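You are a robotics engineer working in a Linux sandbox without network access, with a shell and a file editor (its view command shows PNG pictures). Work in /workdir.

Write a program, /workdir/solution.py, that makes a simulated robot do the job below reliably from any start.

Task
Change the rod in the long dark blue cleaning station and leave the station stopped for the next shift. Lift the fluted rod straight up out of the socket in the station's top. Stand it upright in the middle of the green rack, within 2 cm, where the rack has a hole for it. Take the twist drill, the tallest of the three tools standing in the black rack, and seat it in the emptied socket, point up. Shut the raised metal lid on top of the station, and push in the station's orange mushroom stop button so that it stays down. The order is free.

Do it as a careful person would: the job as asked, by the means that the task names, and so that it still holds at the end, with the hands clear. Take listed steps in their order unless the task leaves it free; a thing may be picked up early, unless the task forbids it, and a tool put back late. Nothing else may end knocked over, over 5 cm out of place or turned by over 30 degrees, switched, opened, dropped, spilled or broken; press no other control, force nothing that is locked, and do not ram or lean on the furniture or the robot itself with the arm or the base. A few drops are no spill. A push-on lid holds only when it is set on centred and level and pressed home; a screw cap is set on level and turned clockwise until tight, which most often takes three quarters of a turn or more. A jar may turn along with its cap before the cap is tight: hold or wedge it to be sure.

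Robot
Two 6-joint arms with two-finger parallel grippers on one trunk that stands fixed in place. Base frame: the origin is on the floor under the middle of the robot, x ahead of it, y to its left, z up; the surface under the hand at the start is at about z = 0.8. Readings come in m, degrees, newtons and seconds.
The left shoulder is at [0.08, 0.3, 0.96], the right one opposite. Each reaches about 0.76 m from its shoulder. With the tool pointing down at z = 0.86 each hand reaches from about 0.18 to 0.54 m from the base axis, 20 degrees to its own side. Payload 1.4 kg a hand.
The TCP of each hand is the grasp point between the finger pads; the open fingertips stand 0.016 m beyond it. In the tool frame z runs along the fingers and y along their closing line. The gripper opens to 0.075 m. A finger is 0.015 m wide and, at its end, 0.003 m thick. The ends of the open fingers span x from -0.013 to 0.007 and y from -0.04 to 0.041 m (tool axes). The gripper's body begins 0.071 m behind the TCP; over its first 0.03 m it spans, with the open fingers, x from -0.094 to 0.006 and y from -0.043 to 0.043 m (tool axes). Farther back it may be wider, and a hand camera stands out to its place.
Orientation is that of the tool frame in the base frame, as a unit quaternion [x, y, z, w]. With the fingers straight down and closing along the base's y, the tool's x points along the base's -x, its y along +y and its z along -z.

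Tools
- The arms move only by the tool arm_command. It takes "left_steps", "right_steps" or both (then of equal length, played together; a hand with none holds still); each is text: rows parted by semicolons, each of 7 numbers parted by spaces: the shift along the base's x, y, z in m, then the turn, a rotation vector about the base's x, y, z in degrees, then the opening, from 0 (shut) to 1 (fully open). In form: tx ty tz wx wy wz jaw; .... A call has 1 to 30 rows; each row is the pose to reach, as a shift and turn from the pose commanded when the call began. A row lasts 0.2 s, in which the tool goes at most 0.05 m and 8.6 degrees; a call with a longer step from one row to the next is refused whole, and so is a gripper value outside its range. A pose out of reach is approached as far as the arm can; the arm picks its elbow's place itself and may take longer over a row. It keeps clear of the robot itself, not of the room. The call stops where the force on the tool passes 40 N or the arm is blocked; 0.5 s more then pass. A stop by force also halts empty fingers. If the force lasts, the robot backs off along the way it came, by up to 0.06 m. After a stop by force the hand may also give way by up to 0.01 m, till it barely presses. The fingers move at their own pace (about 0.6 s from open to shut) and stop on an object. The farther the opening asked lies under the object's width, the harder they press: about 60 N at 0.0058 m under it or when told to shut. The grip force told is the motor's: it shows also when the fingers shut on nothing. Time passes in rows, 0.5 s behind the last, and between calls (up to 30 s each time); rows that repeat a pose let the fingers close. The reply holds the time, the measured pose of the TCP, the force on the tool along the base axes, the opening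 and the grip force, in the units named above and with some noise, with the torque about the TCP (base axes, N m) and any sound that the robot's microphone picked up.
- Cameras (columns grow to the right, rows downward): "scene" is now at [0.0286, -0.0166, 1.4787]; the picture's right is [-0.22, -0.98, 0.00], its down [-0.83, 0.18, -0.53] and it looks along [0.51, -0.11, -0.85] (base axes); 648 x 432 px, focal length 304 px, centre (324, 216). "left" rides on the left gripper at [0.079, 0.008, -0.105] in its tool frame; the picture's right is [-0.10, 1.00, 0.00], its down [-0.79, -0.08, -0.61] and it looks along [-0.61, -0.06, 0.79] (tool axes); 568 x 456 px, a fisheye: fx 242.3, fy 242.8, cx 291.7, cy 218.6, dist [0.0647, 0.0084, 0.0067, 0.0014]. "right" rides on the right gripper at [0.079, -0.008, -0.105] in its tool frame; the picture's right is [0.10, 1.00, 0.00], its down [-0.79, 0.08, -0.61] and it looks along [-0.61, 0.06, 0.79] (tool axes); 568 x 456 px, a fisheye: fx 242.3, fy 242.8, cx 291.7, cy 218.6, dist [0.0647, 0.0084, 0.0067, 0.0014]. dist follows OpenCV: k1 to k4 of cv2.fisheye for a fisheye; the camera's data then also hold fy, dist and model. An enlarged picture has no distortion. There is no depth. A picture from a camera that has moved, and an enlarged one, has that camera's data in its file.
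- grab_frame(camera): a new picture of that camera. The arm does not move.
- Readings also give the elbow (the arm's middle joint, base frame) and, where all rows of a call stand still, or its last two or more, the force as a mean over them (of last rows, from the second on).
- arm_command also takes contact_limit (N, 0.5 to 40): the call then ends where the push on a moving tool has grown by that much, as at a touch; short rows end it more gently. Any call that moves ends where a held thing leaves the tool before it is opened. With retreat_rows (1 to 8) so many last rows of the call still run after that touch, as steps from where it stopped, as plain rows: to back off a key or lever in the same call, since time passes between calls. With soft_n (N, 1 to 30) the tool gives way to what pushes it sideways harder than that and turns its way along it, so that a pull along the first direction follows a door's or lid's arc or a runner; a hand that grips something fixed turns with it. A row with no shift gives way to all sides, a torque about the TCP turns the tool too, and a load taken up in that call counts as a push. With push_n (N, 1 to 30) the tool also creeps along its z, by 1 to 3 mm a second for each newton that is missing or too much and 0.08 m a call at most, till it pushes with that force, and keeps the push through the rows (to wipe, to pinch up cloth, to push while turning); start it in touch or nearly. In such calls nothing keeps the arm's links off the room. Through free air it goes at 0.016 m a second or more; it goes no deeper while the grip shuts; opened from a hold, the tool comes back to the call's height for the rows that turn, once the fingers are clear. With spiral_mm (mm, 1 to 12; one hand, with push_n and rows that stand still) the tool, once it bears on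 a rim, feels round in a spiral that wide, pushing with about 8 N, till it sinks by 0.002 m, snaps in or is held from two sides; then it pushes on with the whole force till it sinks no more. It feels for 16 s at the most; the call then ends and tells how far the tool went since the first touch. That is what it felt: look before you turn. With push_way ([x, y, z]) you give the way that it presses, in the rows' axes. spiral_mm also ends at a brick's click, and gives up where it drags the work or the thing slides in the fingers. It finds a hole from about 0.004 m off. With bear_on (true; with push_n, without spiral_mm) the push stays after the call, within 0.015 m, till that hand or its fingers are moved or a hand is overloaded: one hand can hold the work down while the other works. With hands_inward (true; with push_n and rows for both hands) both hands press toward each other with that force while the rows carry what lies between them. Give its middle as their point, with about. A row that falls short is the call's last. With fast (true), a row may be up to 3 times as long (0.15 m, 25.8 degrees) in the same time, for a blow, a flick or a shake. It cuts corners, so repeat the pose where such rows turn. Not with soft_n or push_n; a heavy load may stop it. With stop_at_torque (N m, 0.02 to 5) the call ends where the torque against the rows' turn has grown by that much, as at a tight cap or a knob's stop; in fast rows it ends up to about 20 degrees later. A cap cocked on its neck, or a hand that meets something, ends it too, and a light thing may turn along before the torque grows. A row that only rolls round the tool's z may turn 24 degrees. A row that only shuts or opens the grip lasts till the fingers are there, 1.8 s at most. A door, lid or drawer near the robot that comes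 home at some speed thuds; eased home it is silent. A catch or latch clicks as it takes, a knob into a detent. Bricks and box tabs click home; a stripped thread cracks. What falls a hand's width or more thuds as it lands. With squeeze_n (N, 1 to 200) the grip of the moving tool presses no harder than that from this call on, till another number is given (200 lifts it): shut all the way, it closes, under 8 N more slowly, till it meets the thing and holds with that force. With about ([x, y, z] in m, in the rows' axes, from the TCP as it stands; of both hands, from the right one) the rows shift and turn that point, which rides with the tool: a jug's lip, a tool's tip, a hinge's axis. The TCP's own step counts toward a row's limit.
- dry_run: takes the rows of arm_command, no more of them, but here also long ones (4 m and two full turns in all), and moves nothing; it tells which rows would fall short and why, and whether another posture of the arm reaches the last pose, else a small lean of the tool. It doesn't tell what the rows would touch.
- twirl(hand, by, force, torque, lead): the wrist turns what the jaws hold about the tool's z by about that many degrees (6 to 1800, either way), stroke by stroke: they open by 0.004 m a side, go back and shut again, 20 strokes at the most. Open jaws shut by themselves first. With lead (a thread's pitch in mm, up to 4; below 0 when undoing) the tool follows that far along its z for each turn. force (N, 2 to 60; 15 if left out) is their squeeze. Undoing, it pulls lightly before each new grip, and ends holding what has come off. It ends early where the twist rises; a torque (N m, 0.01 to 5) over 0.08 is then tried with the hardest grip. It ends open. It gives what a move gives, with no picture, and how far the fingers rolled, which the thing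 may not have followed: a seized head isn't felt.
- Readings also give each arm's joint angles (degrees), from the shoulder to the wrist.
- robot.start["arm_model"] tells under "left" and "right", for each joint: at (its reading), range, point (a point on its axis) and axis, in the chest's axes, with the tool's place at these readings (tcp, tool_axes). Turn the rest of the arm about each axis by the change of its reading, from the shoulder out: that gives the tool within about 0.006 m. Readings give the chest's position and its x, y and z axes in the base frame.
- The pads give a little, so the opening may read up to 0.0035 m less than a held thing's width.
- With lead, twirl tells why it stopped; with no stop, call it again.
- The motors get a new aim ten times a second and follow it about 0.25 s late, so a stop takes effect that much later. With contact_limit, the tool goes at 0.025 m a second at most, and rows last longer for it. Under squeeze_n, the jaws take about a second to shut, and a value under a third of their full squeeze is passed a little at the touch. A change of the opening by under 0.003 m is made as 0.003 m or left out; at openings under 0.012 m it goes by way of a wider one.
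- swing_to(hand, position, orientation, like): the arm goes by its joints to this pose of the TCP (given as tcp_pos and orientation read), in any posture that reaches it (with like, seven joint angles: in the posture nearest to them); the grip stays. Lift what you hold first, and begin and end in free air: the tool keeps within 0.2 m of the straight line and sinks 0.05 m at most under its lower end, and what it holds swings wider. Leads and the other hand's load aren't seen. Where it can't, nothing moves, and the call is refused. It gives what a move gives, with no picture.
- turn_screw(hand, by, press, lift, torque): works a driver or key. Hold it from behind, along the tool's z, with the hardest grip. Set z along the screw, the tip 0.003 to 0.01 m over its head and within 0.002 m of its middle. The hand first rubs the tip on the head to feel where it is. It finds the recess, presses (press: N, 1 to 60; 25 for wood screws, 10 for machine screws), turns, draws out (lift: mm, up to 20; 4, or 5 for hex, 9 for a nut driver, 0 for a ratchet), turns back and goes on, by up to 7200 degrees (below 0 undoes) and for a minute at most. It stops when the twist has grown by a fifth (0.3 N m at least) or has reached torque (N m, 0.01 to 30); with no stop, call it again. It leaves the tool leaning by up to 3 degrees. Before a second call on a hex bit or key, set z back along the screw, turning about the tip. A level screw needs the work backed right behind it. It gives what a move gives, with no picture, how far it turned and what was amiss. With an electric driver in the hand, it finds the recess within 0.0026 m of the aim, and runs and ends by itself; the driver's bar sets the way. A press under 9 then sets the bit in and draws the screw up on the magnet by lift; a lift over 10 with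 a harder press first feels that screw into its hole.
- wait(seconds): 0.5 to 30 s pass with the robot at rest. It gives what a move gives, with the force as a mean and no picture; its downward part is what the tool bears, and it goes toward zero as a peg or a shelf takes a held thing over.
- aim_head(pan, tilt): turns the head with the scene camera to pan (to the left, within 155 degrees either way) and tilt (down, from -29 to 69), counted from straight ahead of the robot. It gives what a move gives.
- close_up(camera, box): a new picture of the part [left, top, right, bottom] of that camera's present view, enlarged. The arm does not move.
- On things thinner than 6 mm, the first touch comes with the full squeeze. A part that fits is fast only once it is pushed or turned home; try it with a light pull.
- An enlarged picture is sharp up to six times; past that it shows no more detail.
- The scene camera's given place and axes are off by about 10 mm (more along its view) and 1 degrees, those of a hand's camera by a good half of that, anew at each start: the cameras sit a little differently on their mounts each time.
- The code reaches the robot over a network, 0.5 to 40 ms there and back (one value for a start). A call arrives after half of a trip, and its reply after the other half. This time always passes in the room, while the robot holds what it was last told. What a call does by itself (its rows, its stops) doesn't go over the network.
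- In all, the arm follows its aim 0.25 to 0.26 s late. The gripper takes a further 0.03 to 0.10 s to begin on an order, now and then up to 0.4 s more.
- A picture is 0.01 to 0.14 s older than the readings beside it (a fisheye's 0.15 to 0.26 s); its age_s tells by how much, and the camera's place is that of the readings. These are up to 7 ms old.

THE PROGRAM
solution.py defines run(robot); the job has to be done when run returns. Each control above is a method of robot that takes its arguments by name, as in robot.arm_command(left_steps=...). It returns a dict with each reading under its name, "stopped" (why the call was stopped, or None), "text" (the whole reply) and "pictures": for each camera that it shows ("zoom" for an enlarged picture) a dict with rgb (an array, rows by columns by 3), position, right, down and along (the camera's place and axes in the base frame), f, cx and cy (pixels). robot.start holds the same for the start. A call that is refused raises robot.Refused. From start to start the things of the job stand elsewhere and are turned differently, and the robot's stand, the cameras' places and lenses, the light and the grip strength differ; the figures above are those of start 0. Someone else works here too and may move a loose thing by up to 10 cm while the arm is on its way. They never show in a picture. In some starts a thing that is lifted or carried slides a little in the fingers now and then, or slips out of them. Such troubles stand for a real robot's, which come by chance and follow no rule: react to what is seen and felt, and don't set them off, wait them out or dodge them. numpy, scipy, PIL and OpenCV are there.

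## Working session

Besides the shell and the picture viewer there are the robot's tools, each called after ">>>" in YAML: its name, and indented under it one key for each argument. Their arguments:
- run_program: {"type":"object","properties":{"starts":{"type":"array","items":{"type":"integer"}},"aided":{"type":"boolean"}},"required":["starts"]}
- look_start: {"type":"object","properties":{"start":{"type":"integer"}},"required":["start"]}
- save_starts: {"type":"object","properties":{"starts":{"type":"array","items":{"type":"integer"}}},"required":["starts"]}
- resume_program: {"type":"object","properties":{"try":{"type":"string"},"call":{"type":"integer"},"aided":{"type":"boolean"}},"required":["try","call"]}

Start 0 reads:
clock: 0.0
left_tcp_pos: [0.3984, 0.3021, 0.8852]
left_orientation: [0.001, 1.0, 0.003, 0.003]
left_ft_force: [0.3, 0.2, -0.9]
left_wrist_torque: [0.06, -0.01, 0.02]
left_grip_width: 0.075
left_finger_force: 0.0
left_joint angles: [-0.2, 26.7, 0.0, 93.2, 59.7, 90.3, -0.3]
left_elbow: [0.1981, 0.3001, 1.1961]
right_tcp_pos: [0.3962, -0.3002, 0.8843]
right_orientation: [-0.001, 1.0, 0.003, -0.002]
right_ft_force: [-0.6, 0.2, 0.2]
right_wrist_torque: [-0.01, -0.03, 0.01]
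right_grip_width: 0.075
right_finger_force: 0.0
right_joint angles: [-0.2, 26.8, 0.0, 93.4, 60.0, 89.7, -0.3]
right_elbow: [0.199, -0.3, 1.1959]
chest position: [0.0001, 0.0001, 0.9601]
chest axes: [[1.0, 0.0, 0.0], [0.0, 1.0, 0.0], [0.0, 0.0, 1.0]]
head pan, tilt: [-12.5, 58.3]
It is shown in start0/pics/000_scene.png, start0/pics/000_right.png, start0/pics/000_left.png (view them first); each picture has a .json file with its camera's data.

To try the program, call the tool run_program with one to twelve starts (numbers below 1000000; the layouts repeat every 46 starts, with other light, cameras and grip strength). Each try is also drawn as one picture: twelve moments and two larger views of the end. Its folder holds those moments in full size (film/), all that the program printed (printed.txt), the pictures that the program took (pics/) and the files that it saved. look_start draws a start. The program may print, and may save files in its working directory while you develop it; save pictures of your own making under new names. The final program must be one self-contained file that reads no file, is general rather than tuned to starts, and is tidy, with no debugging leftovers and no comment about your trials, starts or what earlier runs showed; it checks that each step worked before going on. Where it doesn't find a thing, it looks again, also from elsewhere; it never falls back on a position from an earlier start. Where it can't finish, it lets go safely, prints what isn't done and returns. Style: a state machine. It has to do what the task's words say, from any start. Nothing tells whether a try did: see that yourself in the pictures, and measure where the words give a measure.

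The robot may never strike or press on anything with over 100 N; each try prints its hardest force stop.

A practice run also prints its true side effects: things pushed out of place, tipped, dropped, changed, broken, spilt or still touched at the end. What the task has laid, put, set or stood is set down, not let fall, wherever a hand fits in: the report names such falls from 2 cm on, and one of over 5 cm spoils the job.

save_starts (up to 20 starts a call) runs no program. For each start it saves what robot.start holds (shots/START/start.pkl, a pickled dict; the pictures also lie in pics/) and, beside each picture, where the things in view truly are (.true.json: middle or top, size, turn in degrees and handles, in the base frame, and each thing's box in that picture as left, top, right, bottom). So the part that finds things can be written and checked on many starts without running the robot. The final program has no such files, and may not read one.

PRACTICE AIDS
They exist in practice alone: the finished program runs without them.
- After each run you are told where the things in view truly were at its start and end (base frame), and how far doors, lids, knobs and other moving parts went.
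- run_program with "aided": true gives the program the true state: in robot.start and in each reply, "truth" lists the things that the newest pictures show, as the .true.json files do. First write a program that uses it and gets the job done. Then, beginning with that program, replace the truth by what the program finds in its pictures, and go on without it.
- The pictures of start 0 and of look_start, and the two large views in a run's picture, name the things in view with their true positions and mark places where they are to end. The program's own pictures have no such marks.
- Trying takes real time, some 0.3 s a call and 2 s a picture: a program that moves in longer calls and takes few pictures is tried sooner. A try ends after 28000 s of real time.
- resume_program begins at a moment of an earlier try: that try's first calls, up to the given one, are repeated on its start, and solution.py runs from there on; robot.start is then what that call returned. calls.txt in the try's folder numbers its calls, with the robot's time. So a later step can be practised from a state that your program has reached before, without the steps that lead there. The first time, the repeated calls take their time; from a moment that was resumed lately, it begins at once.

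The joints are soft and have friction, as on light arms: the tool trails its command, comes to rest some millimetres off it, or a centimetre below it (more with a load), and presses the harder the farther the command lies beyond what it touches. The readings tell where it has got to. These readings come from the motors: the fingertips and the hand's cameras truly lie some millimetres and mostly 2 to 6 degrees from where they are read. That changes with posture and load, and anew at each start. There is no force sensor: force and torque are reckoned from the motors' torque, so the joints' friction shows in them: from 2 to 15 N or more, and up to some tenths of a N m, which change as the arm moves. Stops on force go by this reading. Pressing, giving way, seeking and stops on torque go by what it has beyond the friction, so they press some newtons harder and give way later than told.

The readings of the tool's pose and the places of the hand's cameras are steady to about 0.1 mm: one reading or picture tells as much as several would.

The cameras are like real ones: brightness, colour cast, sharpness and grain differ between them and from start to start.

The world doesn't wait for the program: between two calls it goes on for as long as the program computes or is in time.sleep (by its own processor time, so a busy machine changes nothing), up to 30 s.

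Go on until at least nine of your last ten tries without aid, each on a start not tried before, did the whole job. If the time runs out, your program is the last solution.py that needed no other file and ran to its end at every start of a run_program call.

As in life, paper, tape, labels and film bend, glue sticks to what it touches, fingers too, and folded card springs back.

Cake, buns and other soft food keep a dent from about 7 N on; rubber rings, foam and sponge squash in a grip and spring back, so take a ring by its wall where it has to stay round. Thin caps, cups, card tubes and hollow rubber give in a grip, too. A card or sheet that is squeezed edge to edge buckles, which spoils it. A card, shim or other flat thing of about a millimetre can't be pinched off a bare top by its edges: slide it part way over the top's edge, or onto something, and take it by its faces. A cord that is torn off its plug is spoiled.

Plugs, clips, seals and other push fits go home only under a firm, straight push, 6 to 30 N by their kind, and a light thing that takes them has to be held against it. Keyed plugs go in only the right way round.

```bash
cd /workdir; ls -laR . | head -50; cat start0/pics/*.json; nproc; python3 -V; pip list 2>/dev/null | head -50
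```

```text
.:
total 16
drwxr-xr-x  4 agent agent 4096 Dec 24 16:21 .
drwxr-xr-x 22 root  root  4096 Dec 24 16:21 ..
drwxr-xr-x  2 agent agent 4096 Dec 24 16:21 pics
drwxr-xr-x  3 agent agent 4096 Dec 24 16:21 start0

./pics:
total 8
drwxr-xr-x 2 agent agent 4096 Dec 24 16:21 .
drwxr-xr-x 4 agent agent 4096 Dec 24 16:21 ..

./start0:
total 12
drwxr-xr-x 3 agent agent 4096 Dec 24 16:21 .
drwxr-xr-x 4 agent agent 4096 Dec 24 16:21 ..
drwxr-xr-x 2 agent agent 4096 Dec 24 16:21 pics

./start0/pics:
total 1192
drwxr-xr-x 2 agent agent   4096 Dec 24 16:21 .
drwxr-xr-x 3 agent agent   4096 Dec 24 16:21 ..
-rw-r--r-- 1 agent agent    270 Jan  1  1970 000_left.json
-rw-r--r-- 1 agent agent 342691 Jan  1  1970 000_left.png
-rw-r--r-- 1 agent agent    270 Jan  1  1970 000_right.json
-rw-r--r-- 1 agent agent 399192 Jan  1  1970 000_right.png
-rw-r--r-- 1 agent agent    199 Jan  1  1970 000_scene.json
-rw-r--r-- 1 agent agent 451743 Jan  1  1970 000_scene.png
{"position": [0.3176, 0.31, 0.99], "right": [0.0991, 0.9951, 0.0068], "down": [0.7824, -0.0821, 0.6174], "along": [0.6148, -0.0558, -0.7867], "f": 242.3, "cx": 291.7, "cy": 218.6, "fy": 242.8, "dist": [0.0647, 0.0084, 0.0067, 0.0014], "model": "fisheye", "age_s": 0.232}{"position": [0.3182, -0.3094, 0.9895], "right": [-0.1, 0.995, 0.0065], "down": [0.7887, 0.0753, 0.6101], "along": [0.6065, 0.0662, -0.7923], "f": 242.3, "cx": 291.7, "cy": 218.6, "fy": 242.8, "dist": [0.0647, 0.0084, 0.0067, 0.0014], "model": "fisheye", "age_s": 0.217}{"position": [0.0286, -0.0166, 1.4787], "right": [-0.2169, -0.9762, 0.0], "down": [-0.8307, 0.1846, -0.5252], "along": [0.5127, -0.1139, -0.851], "f": 304.4, "cx": 324.0, "cy": 216.0, "age_s": 0.019}2
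Python 3.13.15
```

View /workdir/start0/pics/000_scene.png

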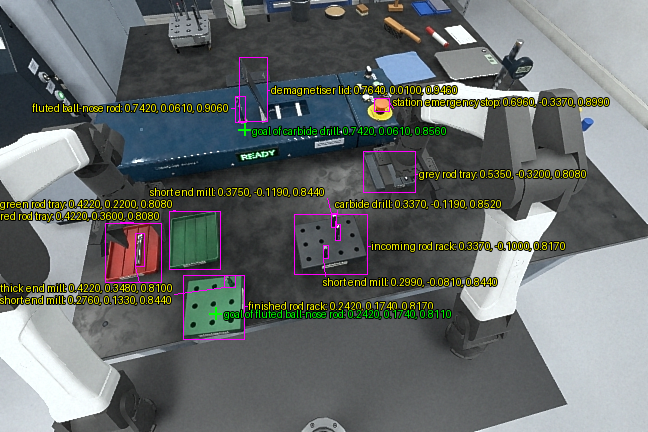

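View /workdir/start0/pics/000_right.png

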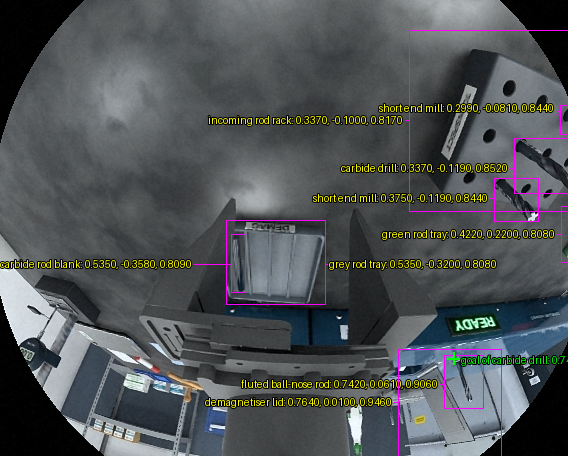

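View /workdir/start0/pics/000_left.png

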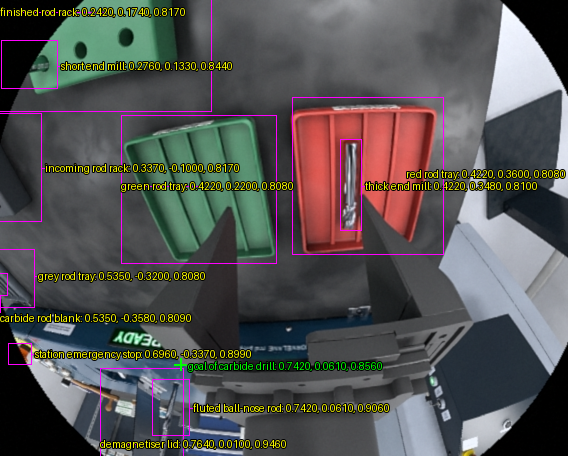

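>>> save_starts:
  starts: [0,1,2,3,4,5,6,7,8,9,10,11,12,13,14,15,16,17,18,19]

```text
shots/0: start.pkl, pics/000_scene.true.json, pics/000_right.true.json, pics/000_left.true.json
shots/1: start.pkl, pics/000_scene.true.json, pics/000_right.true.json, pics/000_left.true.json
shots/2: start.pkl, pics/000_scene.true.json, pics/000_right.true.json, pics/000_left.true.json
shots/3: start.pkl, pics/000_scene.true.json, pics/000_right.true.json, pics/000_left.true.json
shots/4: start.pkl, pics/000_scene.true.json, pics/000_right.true.json, pics/000_left.true.json
shots/5: start.pkl, pics/000_scene.true.json, pics/000_right.true.json, pics/000_left.true.json
shots/6: start.pkl, pics/000_scene.true.json, pics/000_right.true.json, pics/000_left.true.json
shots/7: start.pkl, pics/000_scene.true.json, pics/000_right.true.json, pics/000_left.true.json
shots/8: start.pkl, pics/000_scene.true.json, pics/000_right.true.json, pics/000_left.true.json
shots/9: start.pkl, pics/000_scene.true.json, pics/000_right.true.json, pics/000_left.true.json
shots/10: start.pkl, pics/000_scene.true.json, pics/000_right.true.json, pics/000_left.true.json
shots/11: start.pkl, pics/000_scene.true.json, pics/000_right.true.json, pics/000_left.true.json
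shots/12: start.pkl, pics/000_scene.true.json, pics/000_right.true.json, pics/000_left.true.json
shots/13: start.pkl, pics/000_scene.true.json, pics/000_right.true.json, pics/000_left.true.json
shots/14: start.pkl, pics/000_scene.true.json, pics/000_right.true.json, pics/000_left.true.json
shots/15: start.pkl, pics/000_scene.true.json, pics/000_right.true.json, pics/000_left.true.json
shots/16: start.pkl, pics/000_scene.true.json, pics/000_right.true.json, pics/000_left.true.json
shots/17: start.pkl, pics/000_scene.true.json, pics/000_right.true.json, pics/000_left.true.json
shots/18: start.pkl, pics/000_scene.true.json, pics/000_right.true.json, pics/000_left.true.json
shots/19: start.pkl, pics/000_scene.true.json, pics/000_right.true.json, pics/000_left.true.json
```

```bash
cd /workdir; ls -R shots/0; cat shots/0/pics/000_scene.true.json; echo; python3 -c "
import pickle,pprint
s=pickle.load(open('shots/0/start.pkl','rb'))
for k,v in s.items():
    if k=='pictures':
        for c,p in v.items(): print(c,{a:(b if a!='rgb' else b.shape) for a,b in p.items()})
    else: print(k,':',v)
"; python3 -c "import cv2,scipy,numpy;print(cv2.__version__,scipy.__version__,numpy.__version__)"; python3 -m pip list 2>/dev/null; free -g; which gcc g++
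```

```text
shots/0:
pics
start.pkl

shots/0/pics:
000_left.json
000_left.png
000_left.true.json
000_right.json
000_right.png
000_right.true.json
000_scene.json
000_scene.png
000_scene.true.json
{"time_s": 0.0, "things": [{"name": "fluted ball-nose rod", "centre": [0.742, 0.061, 0.906], "size": [0.01, 0.01, 0.1], "yaw": 0.0, "tilt": 0, "foot_top_z": [0.856, 0.956], "box": [235, 96, 245, 122]}, {"name": "finished rod rack", "centre": [0.242, 0.174, 0.817], "size": [0.116, 0.116, 0.034], "yaw": -6.0, "tilt": 0, "foot_top_z": [0.8, 0.834], "box": [183, 275, 244, 339]}, {"name": "carbide drill", "centre": [0.337, -0.119, 0.852], "size": [0.01, 0.01, 0.089], "yaw": 141.0, "tilt": 0, "foot_top_z": [0.808, 0.897], "box": [335, 224, 340, 240]}, {"name": "station rod socket", "top": [0.742, 0.061, 0.856], "size": [0.011, 0.011], "yaw": 0.0}, {"name": "demagnetiser lid", "centre": [0.764, 0.01, 0.946], "handles": [[0.764, 0.035, 1.014]], "moves": "turns", "axis": [-1.0, 0.0, 0.0], "pivot": [0.725, -0.004, 0.878], "now": 105.0, "shut_open": [0.0, 105.0], "box": [239, 57, 267, 121]}, {"name": "station emergency stop", "centre": [0.696, -0.337, 0.899], "handles": [[0.696, -0.337, 0.904]], "moves": "slides", "axis": [0.0, 0.0, -1.0], "now": 0.0, "shut_open": [0.0, 0.006], "box": [374, 98, 389, 111]}, {"name": "thick end mill", "centre": [0.422, 0.348, 0.81], "size": [0.012, 0.012, 0.083], "yaw": -90.0, "tilt": 90, "foot_top_z": [0.803, 0.817], "box": [135, 233, 144, 266]}, {"name": "red rod tray", "centre": [0.422, 0.36, 0.808], "size": [0.135, 0.112, 0.016], "yaw": 0.0, "tilt": 0, "foot_top_z": [0.8, 0.816], "box": [105, 223, 161, 282]}, {"name": "green rod tray", "centre": [0.422, 0.22, 0.808], "size": [0.135, 0.112, 0.016], "yaw": 0.0, "tilt": 0, "foot_top_z": [0.8, 0.816], "box":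 [169, 211, 220, 269]}, {"name": "grey rod tray", "centre": [0.535, -0.32, 0.808], "size": [0.135, 0.112, 0.016], "yaw": 0.0, "tilt": 0, "foot_top_z": [0.8, 0.816], "box": [363, 151, 415, 192]}, {"name": "carbide rod blank", "centre": [0.535, -0.358, 0.809], "size": [0.01, 0.01, 0.1], "yaw": -90.0, "tilt": 90, "foot_top_z": [0.803, 0.815]}, {"name": "short end mill", "centre": [0.375, -0.119, 0.844], "size": [0.01, 0.01, 0.072], "yaw": -125.0, "tilt": 0, "foot_top_z": [0.808, 0.88], "box": [331, 213, 336, 227]}, {"name": "short end mill", "centre": [0.276, 0.133, 0.844], "size": [0.01, 0.01, 0.072], "yaw": -6.0, "tilt": 0, "foot_top_z": [0.808, 0.88], "box": [224, 275, 235, 287]}, {"name": "incoming rod rack", "centre": [0.337, -0.1, 0.817], "size": [0.116, 0.154, 0.034], "yaw": 0.0, "tilt": 0, "foot_top_z": [0.8, 0.834], "box": [294, 214, 367, 274]}, {"name": "short end mill", "centre": [0.299, -0.081, 0.844], "size": [0.01, 0.01, 0.072], "yaw": 47.0, "tilt": 0, "foot_top_z": [0.808, 0.88], "box": [323, 245, 328, 258]}]}
stopped : None
text : clock: 0.0
left_tcp_pos: [0.3984, 0.3021, 0.8852]
left_orientation: [0.001, 1.0, 0.003, 0.003]
left_ft_force: [0.3, 0.2, -0.9]
left_wrist_torque: [0.06, -0.01, 0.02]
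left_grip_width: 0.075
left_finger_force: 0.0
left_joint angles: [-0.2, 26.7, 0.0, 93.2, 59.7, 90.3, -0.3]
left_elbow: [0.1981, 0.3001, 1.1961]
right_tcp_pos: [0.3962, -0.3002, 0.8843]
right_orientation: [-0.001, 1.0, 0.003, -0.002]
right_ft_force: [-0.6, 0.2, 0.2]
right_wrist_torque: [-0.01, -0.03, 0.01]
right_grip_width: 0.075
right_finger_force: 0.0
right_joint angles: [-0.2, 26.8, 0.0, 93.4, 60.0, 89.7, -0.3]
right_elbow: [0.199, -0.3, 1.1959]
chest position: [0.0001, 0.0001, 0.9601]
chest axes: [[1.0, 0.0, 0.0], [0.0, 1.0, 0.0], [0.0, 0.0, 1.0]]
head pan, tilt: [-12.5, 58.3]
clock : 0.0
left_tcp_pos : [0.3984, 0.3021, 0.8852]
left_orientation : [0.001, 1.0, 0.003, 0.003]
left_ft_force : [0.3, 0.2, -0.9]
left_wrist_torque : [0.06, -0.01, 0.02]
left_grip_width : 0.075
left_finger_force : 0.0
left_joint angles : [-0.2, 26.7, 0.0, 93.2, 59.7, 90.3, -0.3]
left_elbow : [0.1981, 0.3001, 1.1961]
right_tcp_pos : [0.3962, -0.3002, 0.8843]
right_orientation : [-0.001, 1.0, 0.003, -0.002]
right_ft_force : [-0.6, 0.2, 0.2]
right_wrist_torque : [-0.01, -0.03, 0.01]
right_grip_width : 0.075
right_finger_force : 0.0
right_joint angles : [-0.2, 26.8, 0.0, 93.4, 60.0, 89.7, -0.3]
right_elbow : [0.199, -0.3, 1.1959]
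chest position : [0.0001, 0.0001, 0.9601]
chest axes : [[1.0, 0.0, 0.0], [0.0, 1.0, 0.0], [0.0, 0.0, 1.0]]
head pan, tilt : [-12.5, 58.3]
scene {'position': array([ 0.0286, -0.0166,  1.4787]), 'right': array([-0.2169, -0.9762,  0.    ]), 'down': array([-0.8307,  0.1846, -0.5252]), 'along': array([ 0.5127, -0.1139, -0.851 ]), 'f': 304.4, 'cx': 324.0, 'cy': 216.0, 'age_s': 0.019, 'rgb': (432, 648, 3)}
right {'position': array([ 0.3182, -0.3094,  0.9895]), 'right': array([-0.1   ,  0.995 ,  0.0065]), 'down': array([0.7887, 0.0753, 0.6101]), 'along': array([ 0.6065,  0.0662, -0.7923]), 'f': 242.3, 'cx': 291.7, 'cy': 218.6, 'fy': 242.8, 'dist': array([0.0647, 0.0084, 0.0067, 0.0014]), 'model': 'fisheye', 'age_s': 0.217, 'rgb': (456, 568, 3)}
left {'position': array([0.3176, 0.31  , 0.99  ]), 'right': array([0.0991, 0.9951, 0.0068]), 'down': array([ 0.7824, -0.0821,  0.6174]), 'along': array([ 0.6148, -0.0558, -0.7867]), 'f': 242.3, 'cx': 291.7, 'cy': 218.6, 'fy': 242.8, 'dist': array([0.0647, 0.0084, 0.0067, 0.0014]), 'model': 'fisheye', 'age_s': 0.232, 'rgb': (456, 568, 3)}
arm_model : {'left': {'at': [-0.19, 26.66, 0.0, 93.22, 59.73, 90.3, -0.29], 'range': [[-148.0, 173.0], [-88.0, 118.0], [0.0, 0.0], [2.0, 175.0], [-88.0, 88.0], [2.0, 178.0], [-118.0, 118.0]], 'point': [[0.06, 0.3, -0.0409], [0.08, 0.3, 0.0], [0.08, 0.3, 0.0], [0.1985, 0.3004, 0.2359], [0.4408, 0.3013, 0.1659], [0.4808, 0.3014, 0.0922], [0.4415, 0.3015, 0.0566]], 'axis': [[0.0, 0.0, -1.0], [-0.0034, 1.0, 0.0], [0.0, 0.0, 0.0], [-0.0034, 1.0, 0.0], [-0.0034, 1.0, 0.0], [1.0, 0.0034, 0.0069], [-0.0069, -0.0052, 1.0]], 'slides': [False, False, False, False, False, False, False], 'tcp': [0.3984, 0.3022, -0.0747], 'tool_axes': [[-1.0, 0.0016, -0.0069], [0.0016, 1.0, 0.0052], [0.0069, 0.0052, -1.0]]}, 'right': {'at':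 [-0.18, 26.81, 0.0, 93.36, 60.04, 89.7, -0.31], 'range': [[-148.0, 173.0], [-88.0, 118.0], [0.0, 0.0], [2.0, 175.0], [-88.0, 88.0], [2.0, 178.0], [-118.0, 118.0]], 'point': [[0.06, -0.3, -0.0409], [0.08, -0.3, 0.0], [0.08, -0.3, 0.0], [0.1991, -0.3004, 0.2356], [0.441, -0.3012, 0.1643], [0.4803, -0.3013, 0.0902], [0.4406, -0.301, 0.055]], 'axis': [[0.0, 0.0, 1.0], [0.0032, 1.0, 0.0], [0.0, 0.0, 0.0], [0.0032, 1.0, 0.0], [0.0032, 1.0, 0.0], [-1.0, 0.0032, 0.0038], [-0.0038, 0.0053, -1.0]], 'slides': [False, False, False, False, False, False, False], 'tcp': [0.3961, -0.3004, -0.0758], 'tool_axes': [[-1.0, -0.0022, 0.0037], [-0.0022, 1.0, 0.0053], [-0.0038, 0.0053, -1.0]]}}
4.12.0 1.16.1 2.3.5
               total        used        free      shared  buff/cache   available
Mem:               3           0           3           0           0           3
Swap:              0           0           0which: no gcc in (/usr/local/sbin:/usr/local/bin:/usr/sbin:/usr/bin:/sbin:/bin)
which: no g++ in (/usr/local/sbin:/usr/local/bin:/usr/sbin:/usr/bin:/sbin:/bin)
```

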